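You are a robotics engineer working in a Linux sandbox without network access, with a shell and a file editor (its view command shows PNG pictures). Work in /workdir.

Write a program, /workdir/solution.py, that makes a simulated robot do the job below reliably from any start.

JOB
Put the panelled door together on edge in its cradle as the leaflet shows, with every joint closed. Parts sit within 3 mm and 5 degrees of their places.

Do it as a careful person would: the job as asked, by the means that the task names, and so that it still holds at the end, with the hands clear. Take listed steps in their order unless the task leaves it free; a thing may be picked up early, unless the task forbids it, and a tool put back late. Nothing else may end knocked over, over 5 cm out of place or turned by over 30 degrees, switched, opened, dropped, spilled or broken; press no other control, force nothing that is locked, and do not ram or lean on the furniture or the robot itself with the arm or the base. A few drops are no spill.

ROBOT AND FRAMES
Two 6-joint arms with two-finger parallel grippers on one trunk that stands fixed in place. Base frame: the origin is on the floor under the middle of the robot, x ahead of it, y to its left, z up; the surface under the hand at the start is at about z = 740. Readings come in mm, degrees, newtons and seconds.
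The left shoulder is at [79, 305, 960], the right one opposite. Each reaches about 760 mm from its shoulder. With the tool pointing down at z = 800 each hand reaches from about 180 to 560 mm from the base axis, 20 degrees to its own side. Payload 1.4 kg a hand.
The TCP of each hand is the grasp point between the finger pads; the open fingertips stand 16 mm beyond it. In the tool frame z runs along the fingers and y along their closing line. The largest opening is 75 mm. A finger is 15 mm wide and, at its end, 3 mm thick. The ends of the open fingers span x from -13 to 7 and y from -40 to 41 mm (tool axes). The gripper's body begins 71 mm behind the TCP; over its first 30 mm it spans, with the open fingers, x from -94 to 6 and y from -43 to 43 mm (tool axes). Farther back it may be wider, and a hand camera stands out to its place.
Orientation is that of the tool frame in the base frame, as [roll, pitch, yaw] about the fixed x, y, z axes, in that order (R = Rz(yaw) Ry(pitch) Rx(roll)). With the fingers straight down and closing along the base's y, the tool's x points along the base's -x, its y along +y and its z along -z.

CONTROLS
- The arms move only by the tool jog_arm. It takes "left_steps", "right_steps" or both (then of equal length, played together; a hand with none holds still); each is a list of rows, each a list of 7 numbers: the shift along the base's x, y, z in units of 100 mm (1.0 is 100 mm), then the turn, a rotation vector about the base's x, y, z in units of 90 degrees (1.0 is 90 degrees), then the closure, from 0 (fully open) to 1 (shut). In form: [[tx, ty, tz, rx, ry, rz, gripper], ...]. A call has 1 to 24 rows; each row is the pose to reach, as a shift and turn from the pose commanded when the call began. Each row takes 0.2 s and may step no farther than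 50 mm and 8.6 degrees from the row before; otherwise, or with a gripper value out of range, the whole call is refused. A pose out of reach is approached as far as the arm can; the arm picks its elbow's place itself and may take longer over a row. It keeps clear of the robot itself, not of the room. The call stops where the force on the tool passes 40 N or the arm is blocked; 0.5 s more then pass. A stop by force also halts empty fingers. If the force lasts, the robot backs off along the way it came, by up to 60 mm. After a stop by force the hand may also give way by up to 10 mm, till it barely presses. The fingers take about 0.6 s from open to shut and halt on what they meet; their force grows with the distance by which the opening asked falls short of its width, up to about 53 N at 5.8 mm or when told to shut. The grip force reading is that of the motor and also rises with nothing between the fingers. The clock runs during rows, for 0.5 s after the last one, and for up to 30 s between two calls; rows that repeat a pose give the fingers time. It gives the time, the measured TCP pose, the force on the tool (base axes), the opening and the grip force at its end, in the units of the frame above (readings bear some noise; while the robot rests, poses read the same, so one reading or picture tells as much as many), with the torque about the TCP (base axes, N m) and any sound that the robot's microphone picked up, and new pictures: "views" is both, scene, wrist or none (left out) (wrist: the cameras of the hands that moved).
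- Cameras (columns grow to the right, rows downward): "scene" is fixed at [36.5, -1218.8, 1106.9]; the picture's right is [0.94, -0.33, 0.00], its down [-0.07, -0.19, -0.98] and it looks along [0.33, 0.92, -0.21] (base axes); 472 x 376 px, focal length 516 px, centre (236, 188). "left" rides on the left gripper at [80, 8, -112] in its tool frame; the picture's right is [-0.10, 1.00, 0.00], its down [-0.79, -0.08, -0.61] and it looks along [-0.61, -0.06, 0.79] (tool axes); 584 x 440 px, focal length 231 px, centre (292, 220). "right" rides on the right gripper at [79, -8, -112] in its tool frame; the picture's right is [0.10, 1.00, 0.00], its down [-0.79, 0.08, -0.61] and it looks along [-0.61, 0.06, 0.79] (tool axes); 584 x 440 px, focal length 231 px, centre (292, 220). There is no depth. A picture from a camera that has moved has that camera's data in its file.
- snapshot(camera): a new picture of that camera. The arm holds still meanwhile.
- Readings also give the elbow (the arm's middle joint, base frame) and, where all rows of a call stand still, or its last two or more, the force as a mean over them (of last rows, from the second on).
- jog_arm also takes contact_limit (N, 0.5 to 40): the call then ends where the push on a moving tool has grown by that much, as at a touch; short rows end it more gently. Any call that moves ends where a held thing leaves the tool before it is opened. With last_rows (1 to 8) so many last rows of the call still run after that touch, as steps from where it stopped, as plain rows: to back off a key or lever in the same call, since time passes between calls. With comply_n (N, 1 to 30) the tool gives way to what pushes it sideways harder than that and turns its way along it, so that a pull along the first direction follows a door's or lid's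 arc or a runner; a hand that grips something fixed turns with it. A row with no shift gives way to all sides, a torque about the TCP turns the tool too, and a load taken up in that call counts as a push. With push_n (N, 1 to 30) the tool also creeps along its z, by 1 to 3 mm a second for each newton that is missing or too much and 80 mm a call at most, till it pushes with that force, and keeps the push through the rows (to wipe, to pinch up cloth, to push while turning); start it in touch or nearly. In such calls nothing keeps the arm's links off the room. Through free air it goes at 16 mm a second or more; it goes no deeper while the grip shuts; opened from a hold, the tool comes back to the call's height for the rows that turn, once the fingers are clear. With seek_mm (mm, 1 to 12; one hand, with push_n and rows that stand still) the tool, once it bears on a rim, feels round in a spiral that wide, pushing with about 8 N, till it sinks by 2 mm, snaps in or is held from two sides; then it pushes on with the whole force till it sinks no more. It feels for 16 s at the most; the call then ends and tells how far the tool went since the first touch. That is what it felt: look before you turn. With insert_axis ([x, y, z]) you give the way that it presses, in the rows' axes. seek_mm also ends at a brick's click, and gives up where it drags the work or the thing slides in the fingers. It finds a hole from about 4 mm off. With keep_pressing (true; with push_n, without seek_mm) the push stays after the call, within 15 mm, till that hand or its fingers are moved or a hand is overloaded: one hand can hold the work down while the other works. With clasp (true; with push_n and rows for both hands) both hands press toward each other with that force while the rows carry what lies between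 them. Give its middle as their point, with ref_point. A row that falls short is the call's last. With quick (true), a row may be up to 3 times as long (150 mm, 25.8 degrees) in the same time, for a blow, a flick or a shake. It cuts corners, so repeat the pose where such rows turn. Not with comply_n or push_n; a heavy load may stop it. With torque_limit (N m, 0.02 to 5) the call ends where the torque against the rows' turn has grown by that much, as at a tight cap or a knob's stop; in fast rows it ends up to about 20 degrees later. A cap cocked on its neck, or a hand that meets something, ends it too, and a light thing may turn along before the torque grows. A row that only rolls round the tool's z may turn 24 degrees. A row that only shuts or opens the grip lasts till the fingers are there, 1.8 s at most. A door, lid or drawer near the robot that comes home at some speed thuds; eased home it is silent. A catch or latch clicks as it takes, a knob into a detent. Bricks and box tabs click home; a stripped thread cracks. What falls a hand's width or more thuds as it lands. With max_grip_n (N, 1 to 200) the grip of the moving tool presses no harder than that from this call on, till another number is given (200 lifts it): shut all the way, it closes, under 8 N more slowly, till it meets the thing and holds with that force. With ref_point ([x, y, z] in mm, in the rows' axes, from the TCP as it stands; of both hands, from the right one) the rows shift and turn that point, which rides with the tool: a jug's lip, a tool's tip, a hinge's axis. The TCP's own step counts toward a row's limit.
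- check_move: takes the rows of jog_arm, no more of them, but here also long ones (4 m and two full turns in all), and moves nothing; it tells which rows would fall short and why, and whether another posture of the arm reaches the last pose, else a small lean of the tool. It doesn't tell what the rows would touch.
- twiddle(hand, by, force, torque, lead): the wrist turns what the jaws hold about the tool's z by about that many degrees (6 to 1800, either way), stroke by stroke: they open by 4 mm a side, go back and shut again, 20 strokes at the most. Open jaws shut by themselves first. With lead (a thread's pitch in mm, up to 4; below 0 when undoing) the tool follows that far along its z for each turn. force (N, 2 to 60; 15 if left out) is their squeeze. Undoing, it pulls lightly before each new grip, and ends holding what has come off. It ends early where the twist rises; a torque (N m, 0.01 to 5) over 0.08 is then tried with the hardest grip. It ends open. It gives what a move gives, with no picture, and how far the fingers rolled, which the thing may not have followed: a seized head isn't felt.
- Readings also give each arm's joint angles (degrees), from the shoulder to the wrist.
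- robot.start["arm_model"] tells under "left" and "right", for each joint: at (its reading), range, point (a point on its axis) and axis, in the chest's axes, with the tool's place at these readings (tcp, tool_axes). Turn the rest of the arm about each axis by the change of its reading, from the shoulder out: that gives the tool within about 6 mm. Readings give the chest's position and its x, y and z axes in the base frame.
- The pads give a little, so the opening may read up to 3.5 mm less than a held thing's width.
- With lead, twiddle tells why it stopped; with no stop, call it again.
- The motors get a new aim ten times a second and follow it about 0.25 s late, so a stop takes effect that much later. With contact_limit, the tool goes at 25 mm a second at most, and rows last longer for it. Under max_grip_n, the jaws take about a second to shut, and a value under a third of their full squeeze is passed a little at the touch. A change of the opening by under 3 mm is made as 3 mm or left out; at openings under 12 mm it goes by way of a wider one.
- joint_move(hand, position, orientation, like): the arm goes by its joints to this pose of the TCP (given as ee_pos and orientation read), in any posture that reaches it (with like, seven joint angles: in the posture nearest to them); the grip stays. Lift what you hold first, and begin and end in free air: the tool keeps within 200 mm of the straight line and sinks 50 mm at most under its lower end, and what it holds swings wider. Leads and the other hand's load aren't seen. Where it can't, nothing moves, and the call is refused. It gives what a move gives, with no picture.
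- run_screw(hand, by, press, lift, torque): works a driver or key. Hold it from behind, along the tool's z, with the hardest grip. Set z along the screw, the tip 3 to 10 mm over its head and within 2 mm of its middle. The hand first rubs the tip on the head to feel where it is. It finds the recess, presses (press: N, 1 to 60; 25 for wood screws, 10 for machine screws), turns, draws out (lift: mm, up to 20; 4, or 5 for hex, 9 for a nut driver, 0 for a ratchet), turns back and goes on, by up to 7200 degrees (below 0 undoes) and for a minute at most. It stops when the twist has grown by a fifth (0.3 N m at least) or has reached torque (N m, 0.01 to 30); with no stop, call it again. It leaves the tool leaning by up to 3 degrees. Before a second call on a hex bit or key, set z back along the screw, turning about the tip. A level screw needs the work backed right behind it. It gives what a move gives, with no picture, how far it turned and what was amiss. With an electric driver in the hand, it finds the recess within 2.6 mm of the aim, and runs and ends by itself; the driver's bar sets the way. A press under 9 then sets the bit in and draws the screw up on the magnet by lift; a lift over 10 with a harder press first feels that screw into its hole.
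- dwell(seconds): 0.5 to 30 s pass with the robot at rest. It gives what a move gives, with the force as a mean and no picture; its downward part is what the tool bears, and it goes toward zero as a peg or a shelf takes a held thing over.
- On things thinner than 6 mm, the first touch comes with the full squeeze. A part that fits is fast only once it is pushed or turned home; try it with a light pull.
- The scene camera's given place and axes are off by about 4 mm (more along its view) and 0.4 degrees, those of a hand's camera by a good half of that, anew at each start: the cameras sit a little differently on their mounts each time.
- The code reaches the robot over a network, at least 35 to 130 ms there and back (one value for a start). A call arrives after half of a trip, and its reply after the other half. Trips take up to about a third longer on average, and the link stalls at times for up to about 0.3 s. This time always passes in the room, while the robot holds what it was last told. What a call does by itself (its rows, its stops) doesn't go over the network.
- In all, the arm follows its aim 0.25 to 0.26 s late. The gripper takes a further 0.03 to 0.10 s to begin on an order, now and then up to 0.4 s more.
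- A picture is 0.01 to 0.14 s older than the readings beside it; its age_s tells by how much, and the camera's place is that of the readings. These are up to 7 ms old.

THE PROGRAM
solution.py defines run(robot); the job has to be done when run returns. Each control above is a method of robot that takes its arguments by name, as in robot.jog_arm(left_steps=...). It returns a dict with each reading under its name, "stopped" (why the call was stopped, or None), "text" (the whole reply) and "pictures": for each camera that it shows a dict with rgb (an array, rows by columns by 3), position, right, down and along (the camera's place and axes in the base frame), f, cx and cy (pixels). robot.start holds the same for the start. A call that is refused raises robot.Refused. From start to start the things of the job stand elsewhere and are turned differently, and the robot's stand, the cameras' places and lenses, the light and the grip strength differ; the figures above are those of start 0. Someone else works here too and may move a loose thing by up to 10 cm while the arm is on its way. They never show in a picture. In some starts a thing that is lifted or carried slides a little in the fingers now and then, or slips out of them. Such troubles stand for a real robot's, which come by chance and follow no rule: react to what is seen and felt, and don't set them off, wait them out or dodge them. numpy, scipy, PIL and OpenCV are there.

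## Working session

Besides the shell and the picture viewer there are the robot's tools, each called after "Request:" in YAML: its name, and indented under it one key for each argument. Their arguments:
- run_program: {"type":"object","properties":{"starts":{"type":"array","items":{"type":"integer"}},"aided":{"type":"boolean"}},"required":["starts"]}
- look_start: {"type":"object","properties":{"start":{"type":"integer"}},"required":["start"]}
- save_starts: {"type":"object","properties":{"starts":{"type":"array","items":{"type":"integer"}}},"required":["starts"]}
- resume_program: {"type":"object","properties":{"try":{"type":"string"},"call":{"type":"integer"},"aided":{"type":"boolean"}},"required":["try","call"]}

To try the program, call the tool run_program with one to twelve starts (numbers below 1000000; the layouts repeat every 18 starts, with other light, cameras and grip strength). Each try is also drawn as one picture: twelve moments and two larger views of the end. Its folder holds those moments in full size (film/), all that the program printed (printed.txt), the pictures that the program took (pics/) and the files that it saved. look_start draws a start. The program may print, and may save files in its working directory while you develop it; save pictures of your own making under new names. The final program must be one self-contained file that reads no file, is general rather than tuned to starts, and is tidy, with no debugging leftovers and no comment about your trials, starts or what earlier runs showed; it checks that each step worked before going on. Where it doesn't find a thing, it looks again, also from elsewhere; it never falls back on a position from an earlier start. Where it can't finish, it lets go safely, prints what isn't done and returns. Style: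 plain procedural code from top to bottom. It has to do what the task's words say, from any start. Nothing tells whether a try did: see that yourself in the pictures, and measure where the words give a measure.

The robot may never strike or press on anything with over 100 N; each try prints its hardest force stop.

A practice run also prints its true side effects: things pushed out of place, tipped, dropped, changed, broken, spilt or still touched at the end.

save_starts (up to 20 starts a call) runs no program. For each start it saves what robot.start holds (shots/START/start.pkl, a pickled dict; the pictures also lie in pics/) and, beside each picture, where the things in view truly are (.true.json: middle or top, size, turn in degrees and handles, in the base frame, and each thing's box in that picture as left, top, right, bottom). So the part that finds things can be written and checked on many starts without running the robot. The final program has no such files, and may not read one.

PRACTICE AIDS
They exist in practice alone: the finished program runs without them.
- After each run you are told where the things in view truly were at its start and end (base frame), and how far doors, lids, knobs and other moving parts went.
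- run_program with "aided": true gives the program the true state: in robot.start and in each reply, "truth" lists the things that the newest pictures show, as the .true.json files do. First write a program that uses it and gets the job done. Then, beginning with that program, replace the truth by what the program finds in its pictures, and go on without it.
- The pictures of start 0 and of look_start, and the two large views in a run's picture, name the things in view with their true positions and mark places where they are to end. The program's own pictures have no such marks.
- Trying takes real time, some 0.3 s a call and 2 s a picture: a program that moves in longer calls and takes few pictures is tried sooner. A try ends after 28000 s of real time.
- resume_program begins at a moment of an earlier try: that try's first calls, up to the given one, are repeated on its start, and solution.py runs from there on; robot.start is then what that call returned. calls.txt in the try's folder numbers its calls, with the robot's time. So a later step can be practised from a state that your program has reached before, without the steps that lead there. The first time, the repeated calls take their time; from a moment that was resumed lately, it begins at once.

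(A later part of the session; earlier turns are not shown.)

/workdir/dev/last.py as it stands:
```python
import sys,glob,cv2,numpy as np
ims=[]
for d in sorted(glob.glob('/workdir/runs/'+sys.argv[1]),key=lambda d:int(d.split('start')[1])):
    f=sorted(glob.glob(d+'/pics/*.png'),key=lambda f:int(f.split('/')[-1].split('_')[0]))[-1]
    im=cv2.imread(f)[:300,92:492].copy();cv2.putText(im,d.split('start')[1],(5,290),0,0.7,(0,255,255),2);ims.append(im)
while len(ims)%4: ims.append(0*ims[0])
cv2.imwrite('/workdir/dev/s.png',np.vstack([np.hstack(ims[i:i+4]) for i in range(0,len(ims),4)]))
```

Request:
run_program:
  starts: [168,169,170,171,172,173,174,175,176,177,178,179]

```text
start 168: the program ran to its end; ended at 1178 s after 970 calls; force stops 0; side effects: none; picture: runs/051_start168/film.png
truly, at the start (base frame, mm): ash stile middle [596.0, 226.0, 758.0], turned 116.0 degrees; ash stile middle [488.0, 479.0, 758.0], turned -11.0 degrees; ash rail middle [337.0, -86.0, 750.0], turned -96.0 degrees; ash rail middle [415.0, -301.0, 750.0], turned -62.0 degrees; ash muntin middle [402.0, -163.0, 750.0], turned -101.0 degrees; walnut panel middle [558.0, -101.0, 823.0], turned -94.0 degrees; walnut panel middle [610.0, -105.0, 823.0], turned -94.0 degrees; model drawer middle [326.0, 745.0, 760.0], turned -87.0 degrees; model drawer middle [439.0, 745.0, 760.0], turned -90.0 degrees
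truly, at the end (base frame, mm): ash stile middle [470.0, 120.0, 770.0], turned 90.0 degrees; ash stile middle [470.0, 120.0, 944.0], turned -90.0 degrees; ash rail middle [470.0, -2.0, 857.0], turned 90.0 degrees; ash rail middle [470.0, 242.0, 857.0], turned -90.0 degrees; ash muntin middle [470.0, 120.0, 857.0], turned 90.0 degrees; walnut panel middle [470.0, 179.0, 856.0], turned -90.0 degrees; walnut panel middle [470.0, 60.0, 856.0], turned -90.0 degrees; model drawer middle [326.0, 745.0, 760.0], turned -87.0 degrees; model drawer middle [439.0, 745.0, 760.0], turned -90.0 degrees
Trying again: the first rail has slipped out of the right hand.
Trying again: the top stile has slipped out of the left hand.
The door is together.

start 169: the program ran to its end; ended at 1229 s after 991 calls; force stops 0; side effects: none; picture: runs/051_start169/film.png
truly, at the start (base frame, mm): ash stile middle [457.0, 434.0, 758.0], turned -175.0 degrees; ash stile middle [495.0, 536.0, 758.0], turned -12.0 degrees; ash rail middle [455.0, -59.0, 750.0], turned -75.0 degrees; ash rail middle [485.0, -271.0, 750.0], turned -117.0 degrees; ash muntin middle [440.0, -170.0, 750.0], turned -87.0 degrees; walnut panel middle [614.0, -130.0, 823.0], turned -63.0 degrees; walnut panel middle [661.0, -107.0, 823.0], turned -63.0 degrees; model drawer middle [376.0, 795.0, 760.0], turned -87.0 degrees
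truly, at the end (base frame, mm): ash stile middle [520.0, 170.0, 770.0], turned 90.0 degrees; ash stile middle [520.0, 170.0, 944.0], turned -90.0 degrees; ash rail middle [520.0, 292.0, 857.0], turned -90.0 degrees; ash muntin middle [520.0, 170.0, 857.0], turned 90.0 degrees; walnut panel middle [520.0, 230.0, 856.0], turned -90.0 degrees; walnut panel middle [520.0, 110.0, 856.0], turned -90.0 degrees
Trying again: something is in the way of the left hand.
Trying again: the bottom stile doesn't sit in the hand as planned.
The door is together.

start 170: the program ran to its end; ended at 995 s after 1008 calls; force stops 0; side effects: none; picture: runs/051_start170/film.png
truly, at the start (base frame, mm): ash stile middle [388.0, 136.0, 758.0], turned 104.0 degrees; ash stile middle [541.0, 555.0, 758.0], turned 0.0 degrees; ash rail middle [503.0, -47.0, 750.0], turned -94.0 degrees; ash rail middle [437.0, -208.0, 750.0], turned -78.0 degrees; ash muntin middle [405.0, -114.0, 750.0], turned -93.0 degrees; walnut panel middle [593.0, -165.0, 823.0], turned -116.0 degrees; walnut panel middle [640.0, -187.0, 823.0], turned -116.0 degrees
truly, at the end (base frame, mm): ash stile middle [520.0, 170.0, 770.0], turned -90.0 degrees; ash stile middle [520.0, 170.0, 944.0], turned -90.0 degrees; ash rail middle [520.0, 292.0, 857.0], turned -90.0 degrees; ash muntin middle [520.0, 170.0, 857.0], turned -90.0 degrees; walnut panel middle [520.0, 230.0, 856.0], turned 90.0 degrees
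The door is together.

start 171: the program ran to its end; ended at 851 s after 838 calls; force stops 0; side effects: none; picture: runs/051_start171/film.png
truly, at the start (base frame, mm): ash stile middle [432.0, 204.0, 758.0], turned 169.0 degrees; ash stile middle [373.0, 329.0, 758.0], turned -7.0 degrees; ash rail middle [327.0, -223.0, 750.0], turned -105.0 degrees; ash rail middle [317.0, -402.0, 750.0], turned -98.0 degrees; ash muntin middle [349.0, -307.0, 750.0], turned -89.0 degrees; walnut panel middle [513.0, -285.0, 823.0], turned -94.0 degrees; walnut panel middle [565.0, -288.0, 823.0], turned -94.0 degrees; panel holder middle [539.0, -287.0, 752.0], turned -94.0 degrees
truly, at the end (base frame, mm): ash stile middle [420.0, -30.0, 770.0], turned 90.0 degrees; ash stile middle [420.0, -30.0, 944.0], turned -90.0 degrees; ash rail middle [420.0, 92.0, 857.0], turned -90.0 degrees; ash rail middle [420.0, -152.0, 857.0], turned 90.0 degrees; ash muntin middle [420.0, -30.0, 857.0], turned 90.0 degrees; walnut panel middle [420.0, 30.0, 856.0], turned -90.0 degrees; walnut panel middle [420.0, -90.0, 856.0], turned -90.0 degrees; model drawer middle [276.0, 595.0, 760.0], turned -87.0 degrees; model drawer middle [389.0, 595.0, 760.0], turned -90.0 degrees; striped model door middle [281.0, 725.0, 793.0], turned -90.0 degrees; striped model door middle [319.0, 725.0, 793.0], turned -90.0 degrees; model drawer middle [502.0, 595.0, 760.0], turned -93.0 degrees; panel holder middle [538.0, -287.0, 752.0], turned -94.0 degrees
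The door is together.

start 172: the program ran to its end; ended at 1016 s after 915 calls; force stops 0; side effects: none; picture: runs/051_start172/film.png
truly, at the start (base frame, mm): ash stile middle [332.0, 76.0, 758.0], turned 92.0 degrees; ash stile middle [415.0, 348.0, 758.0], turned 9.0 degrees; ash rail middle [426.0, -193.0, 750.0], turned -125.0 degrees; ash rail middle [444.0, -406.0, 750.0], turned -74.0 degrees; ash muntin middle [365.0, -300.0, 750.0], turned -88.0 degrees; walnut panel middle [560.0, -247.0, 823.0], turned -84.0 degrees; walnut panel middle [611.0, -241.0, 823.0], turned -84.0 degrees; panel holder middle [585.0, -244.0, 752.0], turned -84.0 degrees
truly, at the end (base frame, mm): ash stile middle [470.0, 20.0, 770.0], turned 90.0 degrees; ash stile middle [470.0, 20.0, 944.0], turned -90.0 degrees; ash rail middle [470.0, 142.0, 857.0], turned -90.0 degrees; ash rail middle [470.0, -102.0, 857.0], turned 90.0 degrees; ash muntin middle [470.0, 20.0, 857.0], turned -90.0 degrees; walnut panel middle [470.0, 81.0, 856.0], turned -90.0 degrees; walnut panel middle [470.0, -41.0, 856.0], turned 90.0 degrees; model drawer middle [326.0, 645.0, 760.0], turned -87.0 degrees; model drawer middle [439.0, 645.0, 760.0], turned -90.0 degrees; striped model door middle [331.0, 775.0, 793.0], turned -90.0 degrees; striped model door middle [369.0, 775.0, 793.0], turned -90.0 degrees; narrow model backboard middle [411.0, 775.0, 793.0], turned -90.0 degrees; narrow model backboard middle [449.0, 775.0, 793.0], turned -90.0 degrees; model drawer middle [552.0, 645.0, 760.0], turned -93.0 degrees; back holder middle [430.0, 775.0, 753.0], turned -90.0 degrees; wide model backboard middle [487.0, 775.0, 793.0], turned -90.0 degrees
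Trying again: the first rail has slipped out of the right hand.
Trying again: something is in the way of the left hand.
The door is together.

start 173: the program ran to its end; ended at 890 s after 780 calls; force stops 0; side effects: none; picture: runs/051_start173/film.png
truly, at the start (base frame, mm): ash stile middle [391.0, 85.0, 758.0], turned -122.0 degrees; ash stile middle [497.0, 291.0, 758.0], turned -6.0 degrees; ash rail middle [404.0, -217.0, 750.0], turned -122.0 degrees; ash rail middle [473.0, -474.0, 750.0], turned -83.0 degrees; ash muntin middle [436.0, -362.0, 750.0], turned -72.0 degrees; walnut panel middle [606.0, -362.0, 823.0], turned -84.0 degrees; walnut panel middle [658.0, -357.0, 823.0], turned -84.0 degrees; model drawer middle [376.0, 595.0, 760.0], turned -87.0 degrees; model drawer middle [489.0, 595.0, 760.0], turned -90.0 degrees; striped model door middle [381.0, 725.0, 793.0], turned -90.0 degrees; striped model door middle [419.0, 725.0, 793.0], turned -90.0 degrees; narrow model backboard middle [461.0, 725.0, 793.0], turned -90.0 degrees; panel holder middle [632.0, -360.0, 752.0], turned -84.0 degrees; model drawer middle [602.0, 595.0, 760.0], turned -93.0 degrees; narrow model backboard middle [499.0, 725.0, 793.0], turned -90.0 degrees; back holder middle [480.0, 725.0, 753.0], turned -90.0 degrees
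truly, at the end (base frame, mm): ash stile middle [520.0, -30.0, 770.0], turned -90.0 degrees; ash stile middle [520.0, -30.0, 944.0], turned -90.0 degrees; ash rail middle [520.0, 92.0, 857.0], turned -90.0 degrees; ash rail middle [520.0, -152.0, 857.0], turned 90.0 degrees; ash muntin middle [520.0, -30.0, 857.0], turned -90.0 degrees; walnut panel middle [520.0, 29.0, 856.0], turned 90.0 degrees; walnut panel middle [520.0, -90.0, 856.0], turned 90.0 degrees; model drawer middle [376.0, 595.0, 760.0], turned -87.0 degrees; striped model door middle [381.0, 725.0, 793.0], turned -90.0 degrees; striped model door middle [419.0, 725.0, 793.0], turned -90.0 degrees; model drawer middle [489.0, 595.0, 760.0], turned -90.0 degrees; narrow model backboard middle [461.0, 725.0, 793.0], turned -90.0 degrees; narrow model backboard middle [499.0, 725.0, 793.0], turned -90.0 degrees; back holder middle [480.0, 725.0, 753.0], turned -90.0 degrees; wide model backboard middle [537.0, 725.0, 793.0], turned -90.0 degrees
The door is together.

start 174: the program ran to its end; ended at 867 s after 811 calls; force stops 0; side effects: none; picture: runs/051_start174/film.png
truly, at the start (base frame, mm): ash stile middle [417.0, 230.0, 758.0], turned 23.0 degrees; ash stile middle [485.0, 373.0, 758.0], turned 9.0 degrees; ash rail middle [342.0, -151.0, 750.0], turned -120.0 degrees; ash rail middle [452.0, -407.0, 750.0], turned -125.0 degrees; ash muntin middle [348.0, -248.0, 750.0], turned -91.0 degrees; walnut panel middle [621.0, -275.0, 823.0], turned -53.0 degrees; walnut panel middle [663.0, -243.0, 823.0], turned -53.0 degrees; model drawer middle [326.0, 645.0, 760.0], turned -87.0 degrees; model drawer middle [439.0, 645.0, 760.0], turned -90.0 degrees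; striped model door middle [331.0, 775.0, 793.0], turned -90.0 degrees; striped model door middle [369.0, 775.0, 793.0], turned -90.0 degrees; model drawer middle [552.0, 645.0, 760.0], turned -93.0 degrees; narrow model backboard middle [411.0, 775.0, 793.0], turned -90.0 degrees; narrow model backboard middle [449.0, 775.0, 793.0], turned -90.0 degrees; back holder middle [430.0, 775.0, 753.0], turned -90.0 degrees; wide model backboard middle [487.0, 775.0, 793.0], turned -90.0 degrees
truly, at the end (base frame, mm): ash stile middle [470.0, 20.0, 770.0], turned -90.0 degrees; ash stile middle [470.0, 20.0, 944.0], turned -90.0 degrees; ash rail middle [470.0, 142.0, 857.0], turned -90.0 degrees; ash rail middle [470.0, -102.0, 857.0], turned 90.0 degrees; ash muntin middle [470.0, 20.0, 857.0], turned -90.0 degrees; walnut panel middle [470.0, 80.0, 856.0], turned 90.0 degrees; walnut panel middle [471.0, -39.0, 856.0], turned 90.0 degrees; model drawer middle [326.0, 645.0, 760.0], turned -87.0 degrees; model drawer middle [439.0, 645.0, 760.0], turned -90.0 degrees; striped model door middle [331.0, 775.0, 793.0], turned -90.0 degrees; striped model door middle [369.0, 775.0, 793.0], turned -90.0 degrees; narrow model backboard middle [411.0, 775.0, 793.0], turned -90.0 degrees; narrow model backboard middle [449.0, 775.0, 793.0], turned -90.0 degrees; back holder middle [430.0, 775.0, 753.0], turned -90.0 degrees; wide model backboard middle [487.0, 775.0, 793.0], turned -90.0 degrees; model drawer middle [552.0, 645.0, 760.0], turned -93.0 degrees
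The door is together.

start 175: the program ran to its end; ended at 1353 s after 1436 calls; force stops 0; side effects: none; picture: runs/051_start175/film.png
truly, at the start (base frame, mm): ash stile middle [306.0, 219.0, 758.0], turned -165.0 degrees; ash stile middle [354.0, 339.0, 758.0], turned -3.0 degrees; ash rail middle [267.0, -245.0, 750.0], turned -100.0 degrees; ash rail middle [258.0, -443.0, 750.0], turned -78.0 degrees; ash muntin middle [274.0, -330.0, 750.0], turned -90.0 degrees; walnut panel middle [425.0, -318.0, 823.0], turned -76.0 degrees; walnut panel middle [476.0, -305.0, 823.0], turned -76.0 degrees; panel holder middle [450.0, -311.0, 752.0], turned -76.0 degrees; leaflet middle [667.0, 31.0, 873.0], turned -94.0 degrees
truly, at the end (base frame, mm): ash stile middle [370.0, -30.0, 770.0], turned 90.0 degrees; ash stile middle [370.0, -30.0, 944.0], turned -90.0 degrees; ash rail middle [370.0, 92.0, 857.0], turned -90.0 degrees; ash rail middle [370.0, -152.0, 857.0], turned 90.0 degrees; ash muntin middle [370.0, -30.0, 857.0], turned 90.0 degrees; walnut panel middle [370.0, 30.0, 856.0], turned 90.0 degrees; walnut panel middle [370.0, -89.0, 856.0], turned 90.0 degrees; panel holder middle [450.0, -312.0, 752.0], turned -76.0 degrees
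Trying again: there is no place to look from.
The door is together.

start 176: the program ran to its end; ended at 984 s after 839 calls; force stops 0; side effects: none; picture: runs/051_start176/film.png
truly, at the start (base frame, mm): ash stile middle [345.0, 138.0, 758.0], turned -68.0 degrees; ash stile middle [400.0, 386.0, 758.0], turned 1.0 degrees; ash rail middle [338.0, -181.0, 750.0], turned -93.0 degrees; ash rail middle [358.0, -320.0, 750.0], turned -103.0 degrees; ash muntin middle [359.0, -243.0, 750.0], turned -92.0 degrees; walnut panel middle [646.0, -178.0, 823.0], turned -87.0 degrees; walnut panel middle [697.0, -175.0, 823.0], turned -87.0 degrees; model drawer middle [326.0, 695.0, 760.0], turned -87.0 degrees; model drawer middle [439.0, 695.0, 760.0], turned -90.0 degrees; model drawer middle [552.0, 695.0, 760.0], turned -93.0 degrees; striped model door middle [331.0, 825.0, 793.0], turned -90.0 degrees; striped model door middle [369.0, 825.0, 793.0], turned -90.0 degrees; panel holder middle [672.0, -176.0, 752.0], turned -87.0 degrees
truly, at the end (base frame, mm): ash stile middle [470.0, 70.0, 770.0], turned -90.0 degrees; ash stile middle [470.0, 70.0, 944.0], turned -90.0 degrees; ash rail middle [470.0, -51.0, 857.0], turned 90.0 degrees; ash rail middle [470.0, 193.0, 857.0], turned -90.0 degrees; ash muntin middle [470.0, 71.0, 857.0], turned -90.0 degrees; walnut panel middle [470.0, 132.0, 856.0], turned -90.0 degrees; walnut panel middle [470.0, 11.0, 856.0], turned -90.0 degrees; model drawer middle [439.0, 695.0, 760.0], turned -90.0 degrees
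The door is together.

start 177: the program ran to its end; ended at 728 s after 665 calls; force stops 0; side effects: none; picture: runs/051_start177/film.png
truly, at the start (base frame, mm): ash stile middle [463.0, 332.0, 758.0], turned 150.0 degrees; ash stile middle [444.0, 487.0, 758.0], turned -7.0 degrees; ash rail middle [305.0, -127.0, 750.0], turned -81.0 degrees; ash rail middle [413.0, -317.0, 750.0], turned -96.0 degrees; ash muntin middle [410.0, -231.0, 750.0], turned -95.0 degrees; walnut panel middle [511.0, -98.0, 823.0], turned -94.0 degrees; walnut panel middle [563.0, -102.0, 823.0], turned -94.0 degrees; panel holder middle [537.0, -100.0, 752.0], turned -94.0 degrees; leaflet middle [732.0, 147.0, 873.0], turned -89.0 degrees
truly, at the end (base frame, mm): ash stile middle [420.0, 120.0, 770.0], turned 90.0 degrees; ash stile middle [420.0, 120.0, 944.0], turned -90.0 degrees; ash rail middle [420.0, 242.0, 857.0], turned -90.0 degrees; ash rail middle [420.0, -2.0, 857.0], turned 90.0 degrees; ash muntin middle [420.0, 120.0, 857.0], turned -90.0 degrees; walnut panel middle [420.0, 180.0, 856.0], turned -90.0 degrees; walnut panel middle [420.0, 60.0, 856.0], turned -90.0 degrees
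The door is together.

start 178: the program ran to its end; ended at 757 s after 664 calls; force stops 0; side effects: none; picture: runs/051_start178/film.png
truly, at the start (base frame, mm): ash stile middle [307.0, 257.0, 758.0], turned 89.0 degrees; ash stile middle [433.0, 462.0, 758.0], turned -10.0 degrees; ash rail middle [341.0, -90.0, 750.0], turned -114.0 degrees; ash rail middle [434.0, -283.0, 750.0], turned -91.0 degrees; ash muntin middle [283.0, -220.0, 750.0], turned -88.0 degrees; walnut panel middle [530.0, -147.0, 823.0], turned -74.0 degrees; walnut panel middle [580.0, -133.0, 823.0], turned -74.0 degrees; panel holder middle [555.0, -140.0, 752.0], turned -74.0 degrees; leaflet middle [750.0, 107.0, 873.0], turned -88.0 degrees
truly, at the end (base frame, mm): ash stile middle [420.0, 120.0, 770.0], turned 90.0 degrees; ash stile middle [420.0, 120.0, 944.0], turned 90.0 degrees; ash rail middle [420.0, -2.0, 857.0], turned 90.0 degrees; model drawer middle [276.0, 745.0, 760.0], turned -87.0 degrees; model drawer middle [389.0, 745.0, 760.0], turned -90.0 degrees; model drawer middle [502.0, 746.0, 760.0], turned -93.0 degrees; striped model door middle [281.0, 875.0, 793.0], turned -90.0 degrees
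The door is together.

start 179: the program ran to its end; ended at 859 s after 787 calls; force stops 0; side effects: none; picture: runs/051_start179/film.png
truly, at the start (base frame, mm): ash stile middle [324.0, 594.0, 758.0], turned -154.0 degrees; ash stile middle [334.0, 349.0, 758.0], turned 21.0 degrees; ash rail middle [344.0, -100.0, 750.0], turned -99.0 degrees; ash rail middle [367.0, -304.0, 750.0], turned -125.0 degrees; ash muntin middle [389.0, -184.0, 750.0], turned -78.0 degrees; walnut panel middle [532.0, -141.0, 823.0], turned -88.0 degrees; walnut panel middle [584.0, -139.0, 823.0], turned -88.0 degrees; leaflet middle [680.0, 230.0, 873.0], turned -96.0 degrees
truly, at the end (base frame, mm): ash stile middle [370.0, 120.0, 770.0], turned 90.0 degrees; ash stile middle [370.0, 120.0, 944.0], turned -90.0 degrees; ash rail middle [370.0, 242.0, 857.0], turned -90.0 degrees; ash rail middle [370.0, -2.0, 857.0], turned 90.0 degrees; ash muntin middle [370.0, 120.0, 857.0], turned 90.0 degrees; walnut panel middle [369.0, 180.0, 856.0], turned -90.0 degrees; walnut panel middle [370.0, 59.0, 856.0], turned -90.0 degrees; model drawer middle [226.0, 745.0, 760.0], turned -87.0 degrees; model drawer middle [339.0, 745.0, 760.0], turned -90.0 degrees; model drawer middle [452.0, 746.0, 760.0], turned -93.0 degrees
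The door is together.
```

```bash
cd /workdir; cp -r src old/src_051; python3 dev/stats.py '051*'; python3 dev/last.py '051*'; grep -E 'PRINT Trying|TRACE' runs/051*/out.txt | cut -c15-190; cat /tmp/a0.txt /tmp/a1.txt | cut -c1-110
```

```text
051_start168 L6  OK 1178s bs:w fr:|hPs/w sr:hPsPs/w mm:hPs/w fp:hPcPcPc/ sp:PPc/ ts:|PPc/w
051_start169 L7  OK 1228s ss:| bs:|w fr:hPs/w sr:Ps/w mm:hPs/w fp:hPc/ sp:hPc/ ts:P/w
051_start170 L8  OK 994s bs:w fr:hPs/w sr:hPs/w mm:Ps/w fp:hhPcc/ sp:PcPc/Pc/ ts:PP/w
051_start171 L9  OK 850s bs:w fr:Ps/w sr:hPs/w mm:hPs/w fp:PcPcc/ sp:Pcc/ ts:Pc/w
051_start172 L10 OK 1015s bs:ww| fr:PPs/w sr:hPPs/w mm:Ps/w| fp:Pc/ sp:Pc/ ts:Pcccc/w
051_start173 L11 OK 890s bs:ww fr:Ps/w sr:hPsPPPs/w mm:Ps/w fp:Pc/ sp:PcP/ ts:PPPc/w
051_start174 L12 OK 867s bs:w fr:Ps/w sr:hPs/w mm:Ps/w fp:PcPcPc/ sp:Pc/ ts:Pcc/w
051_start175 L13 OK 1352s bs:w fr:Ps/w sr:hPs/w mm:hPs/w fp:hPcPcPccccPcPcPcXPcPPc/ sp:P/| ts:Pc/w
051_start176 L14 OK 983s bs:w fr:Ps/w sr:hPPPs/w mm:Ps/w fp:Pc/ sp:PPc/ ts:Pc/w
051_start177 L15 OK 728s bs:w fr:Ps/w sr:hPPs/w mm:Ps/w fp:PcPc/ sp:P/ ts:Pc/w
051_start178 L16 OK 756s bs:w fr:Ps/w sr:hPsPs/w mm:PsPsPs/w fp:Pc/ sp:Pc/ ts:Pc/w
051_start179 L17 OK 859s bs:w fr:PPP/w sr:hPs/w mm:hP/w fp:PcPc/ sp:hPc/ ts:Pc/w
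168/out.txt:[92] MARK PRINT Trying again: the first rail has slipped out of the right hand.
168/out.txt:[92] TRACE notice_drop:781 < send:816 < move:840 < move:2578 < move:2655 < travel:861 < hand_over:2072 < run:2485
168/out.txt:[501] MARK PRINT Trying again: the top stile has slipped out of the left hand.
168/out.txt:[501] TRACE notice_drop:781 < send:816 < move:840 < move:2578 < move:2655 < travel:861 < bring:2148 < put_in:2376 < run:2487
169/out.txt:[38] MARK PRINT Trying again: something is in the way of the left hand.
169/out.txt:[38] TRACE settle:893 < reach_for:1759 < take:1788 < fetch:2058 < run:2483
169/out.txt:[64] MARK PRINT Trying again: the bottom stile doesn't sit in the hand as planned.
169/out.txt:[64] TRACE put_in:2378 < run:2487
172/out.txt:[155] MARK PRINT Trying again: the first rail has slipped out of the right hand.
172/out.txt:[155] TRACE notice_drop:781 < send:816 < move:840 < move:2578 < move:2655 < glide:881 < fetch:2061 < run:2483
172/out.txt:[332] MARK PRINT Trying again: something is in the way of the left hand.
172/out.txt:[332] TRACE settle:893 < free_panel:1838 < fetch:2062 < run:2483
175/out.txt:[766] MARK PRINT Trying again: there is no place to look from.
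175/out.txt:[766] TRACE go_look:1253 < check_door:2426 < run:2488
0 120 [ 599. -139.] none(1) 4s
6 120 [ 609. -113.] none(0) 1s
7 120 [580.  24.] none(4) 7s
10 121 [ 566. -360.] r1[ -30. -167.] r0[-216.   79.] SCOOP 380s
14 121 [ 240. -150.] none(0) 4s
21 122 [ 864. -210.] none(0) 166s
31 123 [560.  73.] none(11) 110s
34 124 [534.  51.] none(3) 20s
44 125 [ 677. -130.] r1[  30. -167.] r0[-230.    0.] SCOOP 257s
55 126 [ 596. -126.] r1[-14.  79.] l0[40. 69.] SCOOP 58s
60 127 [ 623. -272.] r1[  40. -227.] r0[-216.   79.] SCOOP 158s
68 128 [615. -96.] none(1) 1s
84 130 [703. -35.] none(0) 24s
85 130 [531.  53.] none(1) 4s
88 131 [629.  60.] none(12) 15s
89 131 [652. 141.] none(24) 33s
94 131 [629. 153.] none(12) 17s
95 131 [615. 107.] none(12) 17s
1 120 [ 783. -344.] none(0) 47s
2 120 [ 583. -153.] none(1) 2s
8 121 [ 488. -134.] r1[-8. 44.] r0[ 21. 118.] SCOOP 8s
12 121 [ 590. -299.] none(19) 206s
15 121 [ 537. -269.] none(11) 334s
20 122 [585. -14.] none(0) 4s
29 123 [558.  86.] none(9) 85s
42 125 [660. -76.] none(0) 79s
49 126 [ 628. -156.] r1[-21. 118.] r0[-14.  79.] SCOOP 84s
54 126 [600. -75.] none(8) 70s
66 128 [595. -19.] none(11) 51s
76 129 [ 540. -266.] r1[ -85. -147.] r0[-22.  39.] SCOOP 21s
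83 130 [669. -32.] none(2) 42s
86 130 [682. -93.] none(0) 27s
87 130 [589.  54.] none(11) 47s
91 131 [638.  43.] none(12) 32s
92 131 [624.  72.] none(7) 10s
```

View /workdir/dev/s.png

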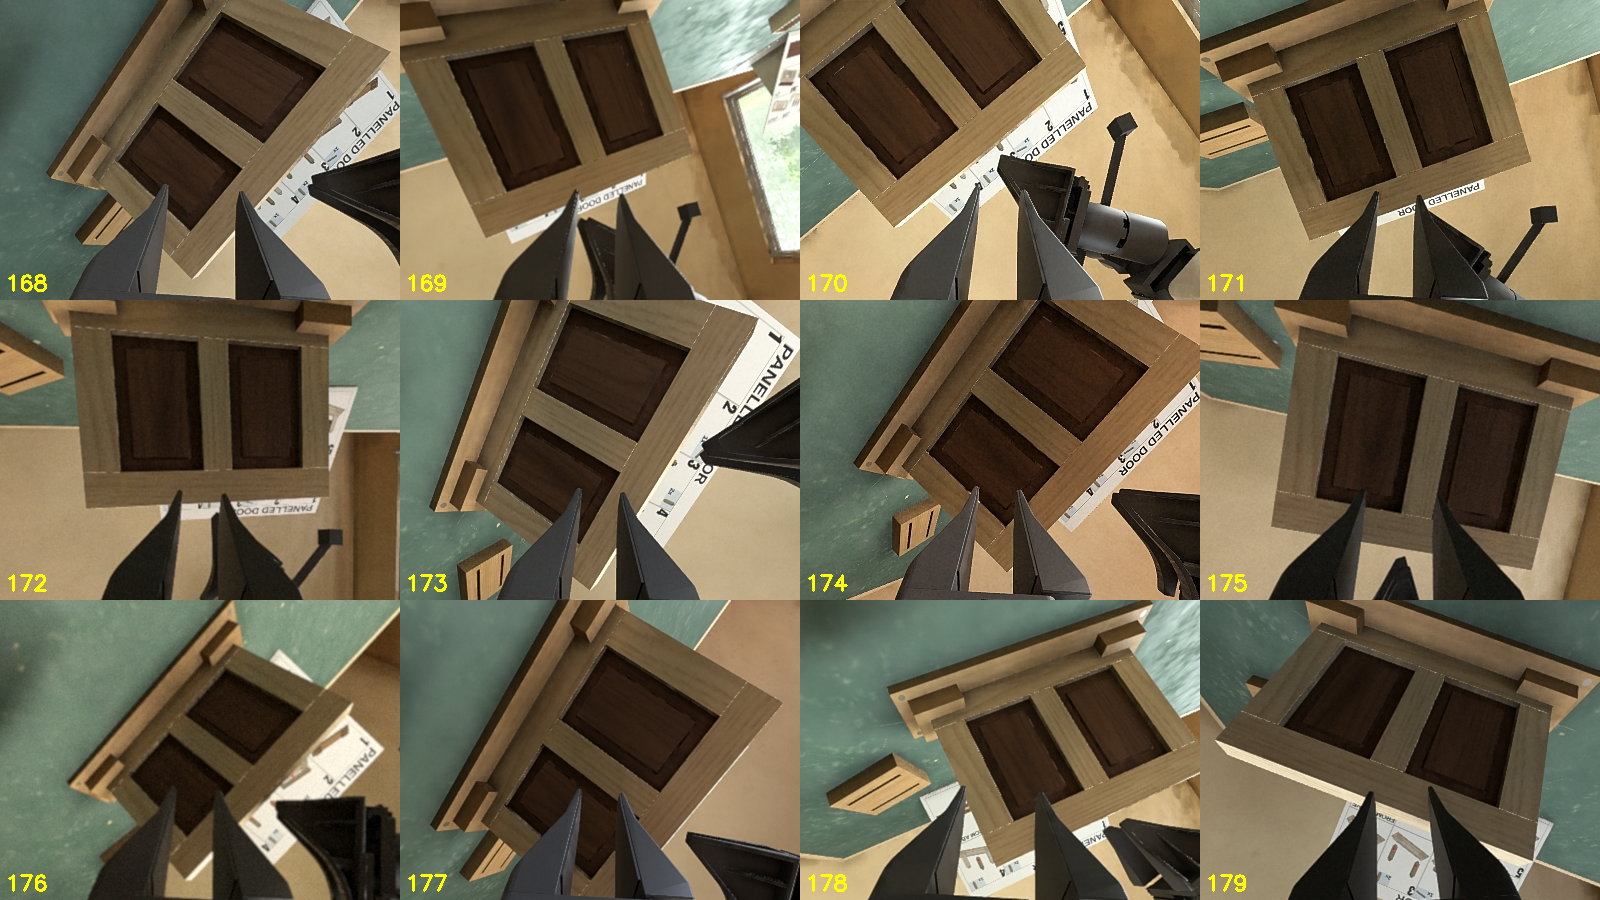

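```bash
cd /workdir; sed -n '/^\[2[89]\]/,/^\[64\] TRACE/p' runs/051_start169/out.txt | cut -c1-150 | head -32; echo; grep -E '^\[(32[0-9]|33[0-9]|34[0-2])\]' runs/051_start172/out.txt | cut -c1-150; echo; grep -E '^\[(75[5-9]|76[0-9]|77[0-9])\]' runs/051_start175/out.txt | cut -c1-150
```

```text
[29] look right topile:17/0.38 botile:12/0.42 cradle:66/0.64 firail:70/0.71 muntin:173/0.77 holder:54/0.79 firnel:20/0.30 secnel:24/0.46 secail:189/0.
[29] inspected second rail 0.04 [-1. -0.  0.]
[29] MARK sorted t=55.0 cpu=8 real=56 checks=17
[29] plan bottom stile l c0.6 p0,10 dir159/0 h0
[33] REFIT cradle 0.63>0.78 [ 0.   5.7 -0. ] [-0. -0.  0.]
[33] look left topile:167/0.76 botile:225/0.49 cradle:218/0.78 
[33] REFIT bottom stile 0.49>0.50 [ 0.  -0.4  0. ] [0. 0. 0.]
[38] MARK PRINT Trying again: something is in the way of the left hand.
[38] TRACE settle:893 < reach_for:1759 < take:1788 < fetch:2058 < run:2483
[42] look left topile:160/0.73 botile:227/0.50 cradle:180/0.82 
[47] look right secail:136/0.71 
[47] MARK sorted t=86.5 cpu=11 real=81 checks=29
[47] plan bottom stile l c2.2 p0,10 dir-90/25 h0
[50] look left topile:152/0.70 botile:205/0.52 cradle:202/0.79 
[50] REFIT bottom stile 0.52>0.75 [ 16.7 100.5  -0.4] [0.  0.  1.8]
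[50] MARK sorted t=91.7 cpu=13 real=92 checks=30
[50] plan bottom stile l c1.5 p0,10 dir-89/5u h0
[53] look left topile:96/0.69 botile:226/0.52 cradle:133/0.86 
[55] look left topile:107/0.72 botile:227/0.47 cradle:135/0.87 
[57] hold bottom stile left True F=-1 0 3 w=20.0
[59] REFIT bottom stile 0.00>0.70 [ -0.6 -87.7  -0.9] [ 0.3 -0.2  0.2]
[59] look left topile:117/0.72 cradle:147/0.85 botile:98/0.70 
[59] MARK fetched bottom stile t=106.6 cpu=17 real=117 checks=34
[61] look left topile:2/0.96 botile:96/0.65 cradle:158/0.72 holder:2/0.00 
[64] look right topile:60/0.62 botile:170/0.42 cradle:278/0.58 muntin:5/0.64 holder:27/0.45 firnel:99/0.39 secnel:52/0.41 
[64] MARK PRINT Trying again: the bottom stile doesn't sit in the hand as planned.
[64] TRACE put_in:2378 < run:2487

[324] look left secail:49/0.66 holder:17/1.04 firnel:11/0.50 secnel:80/0.70 
[326] hold first panel left True F=-11 9 1 w=9.9
[332] MARK PRINT Trying again: something is in the way of the left hand.
[332] TRACE settle:893 < free_panel:1838 < fetch:2062 < run:2483
[336] look right holder:46/0.75 firnel:13/0.54 secnel:17/0.77 
[339] look left secail:5/0.01 secnel:97/0.75 
[339] plan first panel l c4.0 p40,64 dir-87/75 h24
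[339] MARK fetched first panel t=640.8 cpu=86 real=668 checks=215
[342] look left secnel:15/0.49 

[755] look right cradle:35/0.84 topile:49/0.88 firail:6/0.82 secnel:40/0.67 muntin:20/0.77 
[755]    watch d=0.5 -3.7 138.9 t=2.0 0.1 -0.4 F=5 1 2 w=10.6 m -0.7,-3.8,137.1 | -0.9,-4.1,140.7 tips 0.8,0.1 1.8,0.4 0.9,0.1
[755] TRIAL second panel True
[756] press [ 0.   0.  -0.5] d=0.3 -2.1 108.7 t=-0.1 0.1 -0.4 F=1 -1 1 w=10.6
[757] look right cradle:43/0.90 topile:51/0.86 firail:5/1.00 secnel:36/0.68 secail:4/0.55 muntin:29/0.79 
[757]    watch d=0.4 -2.5 108.2 t=-0.2 0.1 -0.5 F=1 -1 1 w=10.6 m -0.4,-2.5,108.4 | -1.5,-3.3,108.1 tips 1.1,0.1 2.3,0.7 0.4,0.0
[758] press [ 0.   0.  -0.5] d=-0.3 -1.5 74.7 t=-0.1 0.1 -0.3 F=1 -0 2 w=10.6
[759] look right cradle:32/0.84 topile:49/0.88 firail:3/0.85 secnel:22/0.69 secail:64/0.63 muntin:20/0.78 
[759]    watch d=-0.2 -1.8 74.4 t=-0.1 0.1 -0.3 F=1 -0 2 w=10.6 m 0.1,-0.7,74.5 | -1.7,-2.3,74.4 tips 0.2,-0.1 1.8,0.4 -0.5,-1.1
[760] press [ 0.   0.  -0.5] d=-0.0 0.9 41.5 t=0.5 -0.1 -0.1 F=1 -0 3 w=10.6
[761] look right cradle:29/0.95 topile:44/0.92 secnel:6/0.39 secail:114/0.63 muntin:4/1.11 
[761]    watch d=-0.4 0.8 41.2 t=0.5 0.0 -0.1 F=1 -0 3 w=10.6 m 0.1,0.1,40.8 | -1.5,0.7,41.6 tips 0.1,0.1 1.1,0.1 -0.6,0.7
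[762] press [ 0.   0.  -0.5] d=-0.5 0.7 0.8 t=0.2 0.3 0.2 F=1 -1 2 w=10.6
[763] look right cradle:36/0.93 topile:23/0.89 secail:95/0.80 
[763]    watch d=-0.4 0.7 0.5 t=0.3 0.2 0.2 F=1 -1 2 w=10.6 m -0.6,0.3,0.2 | -1.0,0.6,0.7 tips 0.3,0.1 0.4,0.1 0.3,0.4
[766] MARK PRINT Trying again: there is no place to look from.
[766] TRACE go_look:1253 < check_door:2426 < run:2488
[770] look left botile:4/0.56 holder:122/0.69 secnel:4/0.72 secail:90/0.60 LOST cradle
[774] look right cradle:61/0.85 topile:42/0.87 firail:45/0.50 firnel:7/0.24 secnel:30/0.31 secail:100/0.52 muntin:79/0.59 LOST bottom stile
[776] MARK sorted t=1260.5 cpu=176 real=1200 checks=583
[776] plan top stile l c1.2 p0,3 dir-91/25 h0
```

```bash
cd /workdir && wc -l src/*.py && grep -n "def " src/g_work.py src/e_find.py src/e_lost.py
```

```text
   162 src/a_kin.py
   190 src/b_see.py
   243 src/c_world.py
   320 src/d_move.py
   432 src/e_find.py
   152 src/e_lost.py
   242 src/f_grasp.py
   763 src/g_work.py
  2504 total
src/g_work.py:5:def reach_for(S, name, hand, G, opening):
src/g_work.py:22:def close_on(S, name, hand, G):
src/g_work.py:44:def take(S, name, hand, G):
src/g_work.py:52:def turn_round(S, name):
src/g_work.py:92:def free_panel(S, name, hand):
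src/g_work.py:122:def laid(name, T):
src/g_work.py:130:def touches(S, points):
src/g_work.py:139:def scoop_paths(length, slope):
src/g_work.py:154:def roomy(S, hand, runs, cost, opening, boxes, margins, count):
src/g_work.py:156:    def has_room(k):
src/g_work.py:162:def side_by_side(S, hand, path, touch):
src/g_work.py:170:def scoops(S, name):
src/g_work.py:201:def scoop(S, name):
src/g_work.py:241:def can_take(S, name):
src/g_work.py:251:def drag_ways(S, name, tips):
src/g_work.py:272:def drag(S, name):
src/g_work.py:300:def fetch(S, name):
src/g_work.py:327:def hand_over(S, name, plan):
src/g_work.py:353:def offset(S, name, point):
src/g_work.py:358:def raised(S, name, up, aside=(0, 0)):
src/g_work.py:363:def leaning(goal, pivot, shift, lean):
src/g_work.py:368:def place(S, name, T, within=1.0, point=(0, 0, 0)):
src/g_work.py:374:def press(S, name, poses, force, point):
src/g_work.py:379:def slide(S, name, T, force=(0, 0, 0), steps=4, point=(0, 0, 0)):
src/g_work.py:384:def creep(S, name, goal, push, point, floor=-np.inf):
src/g_work.py:400:def bring(S, name, plan, aslant):
src/g_work.py:423:def sway(S, amount):
src/g_work.py:433:def watch(S, eyes, amount=0.6):
src/g_work.py:440:def cradle_stile(S, name, eyes):
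src/g_work.py:444:    def at(roll, pitch, x, y, z):
src/g_work.py:465:def wiggle(S, name, T, push, yaw=0.0):
src/g_work.py:473:def ends(S, name):
src/g_work.py:479:def mouths(S, name):
src/g_work.py:486:def poke(S, name, bias, swing):
src/g_work.py:499:def rub(S, name, way, force, yaw):
src/g_work.py:510:def coax_stick(S, name, attempt):
src/g_work.py:523:def coax_panel(S, name, attempt):
src/g_work.py:538:def coax_stile(S, name, attempt):
src/g_work.py:551:def leading_side(S, name):
src/g_work.py:556:def entered(S, name):
src/g_work.py:562:def landing(S, name):
src/g_work.py:569:def enter(S, name, eyes):
src/g_work.py:590:def let_go(S, name):
src/g_work.py:602:def lower(S, name, plan, eyes):
src/g_work.py:619:def draw_out(S, name, eyes):
src/g_work.py:628:def put_in(S, name, plan):
src/g_work.py:651:def face_colours(S, view, name):
src/g_work.py:661:def fills_bay(S, view, name):
src/g_work.py:670:def seated(S, view, name):
src/g_work.py:677:def check_door(S):
src/g_work.py:699:def back_off(S):
src/g_work.py:717:def lay_down(S, hand):
src/g_work.py:735:def run(robot):
src/e_find.py:19:def blank_view(S, hand):
src/e_find.py:26:def take_view(S, hand):
src/e_find.py:34:def stuff_maps(S, view):
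src/e_find.py:50:def footprints(S, view, stuff, height):
src/e_find.py:65:def rectangles(cells, width, length, yaws, shaded):
src/e_find.py:78:        def mean(x0, x1, y0, y1):
src/e_find.py:95:def groove_shade(S, view, name, face):
src/e_find.py:113:def groove_fits(S, view, stile):
src/e_find.py:119:def guess(S, view, places):
src/e_find.py:137:def layouts(S, shape, name, T):
src/e_find.py:147:def occupied(S, T):
src/e_find.py:153:def discover(S, view):
src/e_find.py:176:def refit(S, view, name, moves, sigma, margin=0.06):
src/e_find.py:196:def check_length(S, view, name):
src/e_find.py:204:def check_grip(S, view, name):
src/e_find.py:224:def stand_panels(S):
src/e_find.py:232:def follow(S, view):
src/e_find.py:247:def look(S, hand):
src/e_find.py:277:def park(S, hand):
src/e_find.py:291:def park_both(S):
src/e_find.py:297:def viewpoints(S, hand, points, near, far, faces=None, avoid=()):
src/e_find.py:328:def go_look(S, hands, points, near, far, faces=None, avoid=()):
src/e_find.py:341:def follow_hints(S):
src/e_find.py:353:def survey(S):
src/e_find.py:373:def find_missing(S):
src/e_find.py:391:def inspect(S, name):
src/e_find.py:414:def swap(S, a, b):
src/e_find.py:422:def sort_sticks(S):
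src/e_lost.py:9:def add_clues(S, view, name):
src/e_lost.py:19:    def core(region, size):
src/e_lost.py:32:def clues_at(views, points):
src/e_lost.py:42:def inner_points(kind):
src/e_lost.py:48:def even_steps(kind):
src/e_lost.py:54:def rough_poses(views, kind, boxes, centre, radius):
src/e_lost.py:64:    def filled(T):
src/e_lost.py:80:def distinct(kind, poses, apart, count):
src/e_lost.py:90:def fit_views(views, kind, T, reach):
src/e_lost.py:104:def best_pose(S, views, name, centre, radius, guesses):
src/e_lost.py:126:def glances(S, points, near, far, sides):
src/e_lost.py:136:def track_down(S, name):
```

```bash
cd /workdir && sed -n '/^def check_door/,$p' src/g_work.py
```

```text
def check_door(S):
    """Looks at the door, and takes the parts that aren't in their seats off the list of what is done."""
    doubts = set(S.done)
    for _ in range(4):
        sway(S, 0.1)
        newest = S.done[-1]
        loosen(S, newest, 1.5 * np.eye(6)[2])
        points = np.vstack([corners(S, name) for name in S.done])
        view = go_look(S, HANDS, points, 190, 340, np.array([(-0.8, 0, 0.6), (0.8, 0, 0.6)]))
        for name in [name for name in S.done if name not in PANELS and (name == newest or name in view["lost"])]:
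            refit(S, view, name, pose(None, np.arange(0, 25, 6)[:, None] * EZ), (1, 1, 2, 1.5, 1.5, 0.5))
        doubts = {name for name in doubts if not seated(S, view, name)}
        if not doubts:
            return
    for name in doubts:
        S.done.remove(name)
        if name in view["lost"] or name in PANELS:
            lose(S, name)


# ---------------------------------------------------------------- the job

def back_off(S):
    """After some trouble: eases both arms, frees them from the work and takes the empty hands aside."""
    for hand, arm in sorted(S.arms.items(), key=lambda item: item[1].holds is not None):
        with suppress(Trouble):
            send(S, hand, [arm.q + arm.sag] * 2)
        with suppress(Trouble):
            if arm.holds is None:
                set_fingers(S, hand, min(max(arm.width + 14, 45), 75))
            elif np.linalg.norm(offset(S, arm.holds, foot_of(arm.holds))[:2]) < 30:
                draw_out(S, arm.holds, [hand])
        with suppress(Trouble):
            move(S, hand, np.array(way_out(S, hand, arm.q)))
        with suppress(Trouble):
            look(S, hand)
            if arm.holds is None:
                park(S, hand)


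def lay_down(S, hand):
    """Lays what a hand holds on a free spot of the table."""
    name, rng = S.arms[hand].holds, np.random.default_rng(0)
    balls, boxes = carried_balls(S, hand), obstacles(S, hand)
    R = Rot.from_euler("ZYZ", rng.uniform((-180, 90, -180), (180, 180, 180), (3000, 3)), degrees=True).as_matrix()
    T = pose(R, rng.uniform((250, -550, 0), (650, 550, 0), (len(R), 3)))
    T[:, 2, 3] = TABLE + 3 - (apply(T, balls[:, :3])[..., 2] - balls[:, 3]).min(1)
    T = T[np.argsort((T @ inv(grip_of(S, name)))[:, 2, 3])]
    for low in T[leeway(solve(S, hand, T)) > 8]:
        Q = solve(S, hand, shifted(low, np.array([[0], [30], [60]]) * EZ))
        if leeway(Q).min() > 5 and np.all(clearance(S, hand, Q, balls, boxes) > (1, 25, 35)):
            travel(S, hand, Q[-1])
            glide(S, hand, low)
            let_go(S, name)
            lose(S, name)
            return


def run(robot):
    """Fetches the parts in order, puts each in and checks the door. After a setback it frees the arms and goes on."""
    S, setbacks = new_state(robot), []
    while len(setbacks) < 10 and len(S.done) < len(SEATS):
        count = len(S.done)
        name = next(name for name in (*(arm.holds for arm in S.arms.values()), *SEATS) if name and name not in S.done)
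        try:
            plan = fetch(S, name)
            while plan.then:
                hand_over(S, name, plan)
                plan = plan.then
            put_in(S, name, plan)
            check_door(S)
            park_both(S)
        except Trouble as trouble:
            print(f"Trying again: {trouble}.")
            back_off(S)
        setbacks += [name] * (count + 1 - len(S.done))
        for hand, arm in S.arms.items():
            if arm.holds not in PANELS and setbacks.count(arm.holds) in (2, 4, 6):
                with suppress(Trouble):
                    lay_down(S, hand)
    for hand, arm in S.arms.items():
        with suppress(Trouble):
            if arm.holds:
                lay_down(S, hand)
            park(S, hand)
    left = [name for name in SEATS if name not in S.done]
    print("Not in place: " + ", ".join(left) + "." if left else "The door is together.")
```

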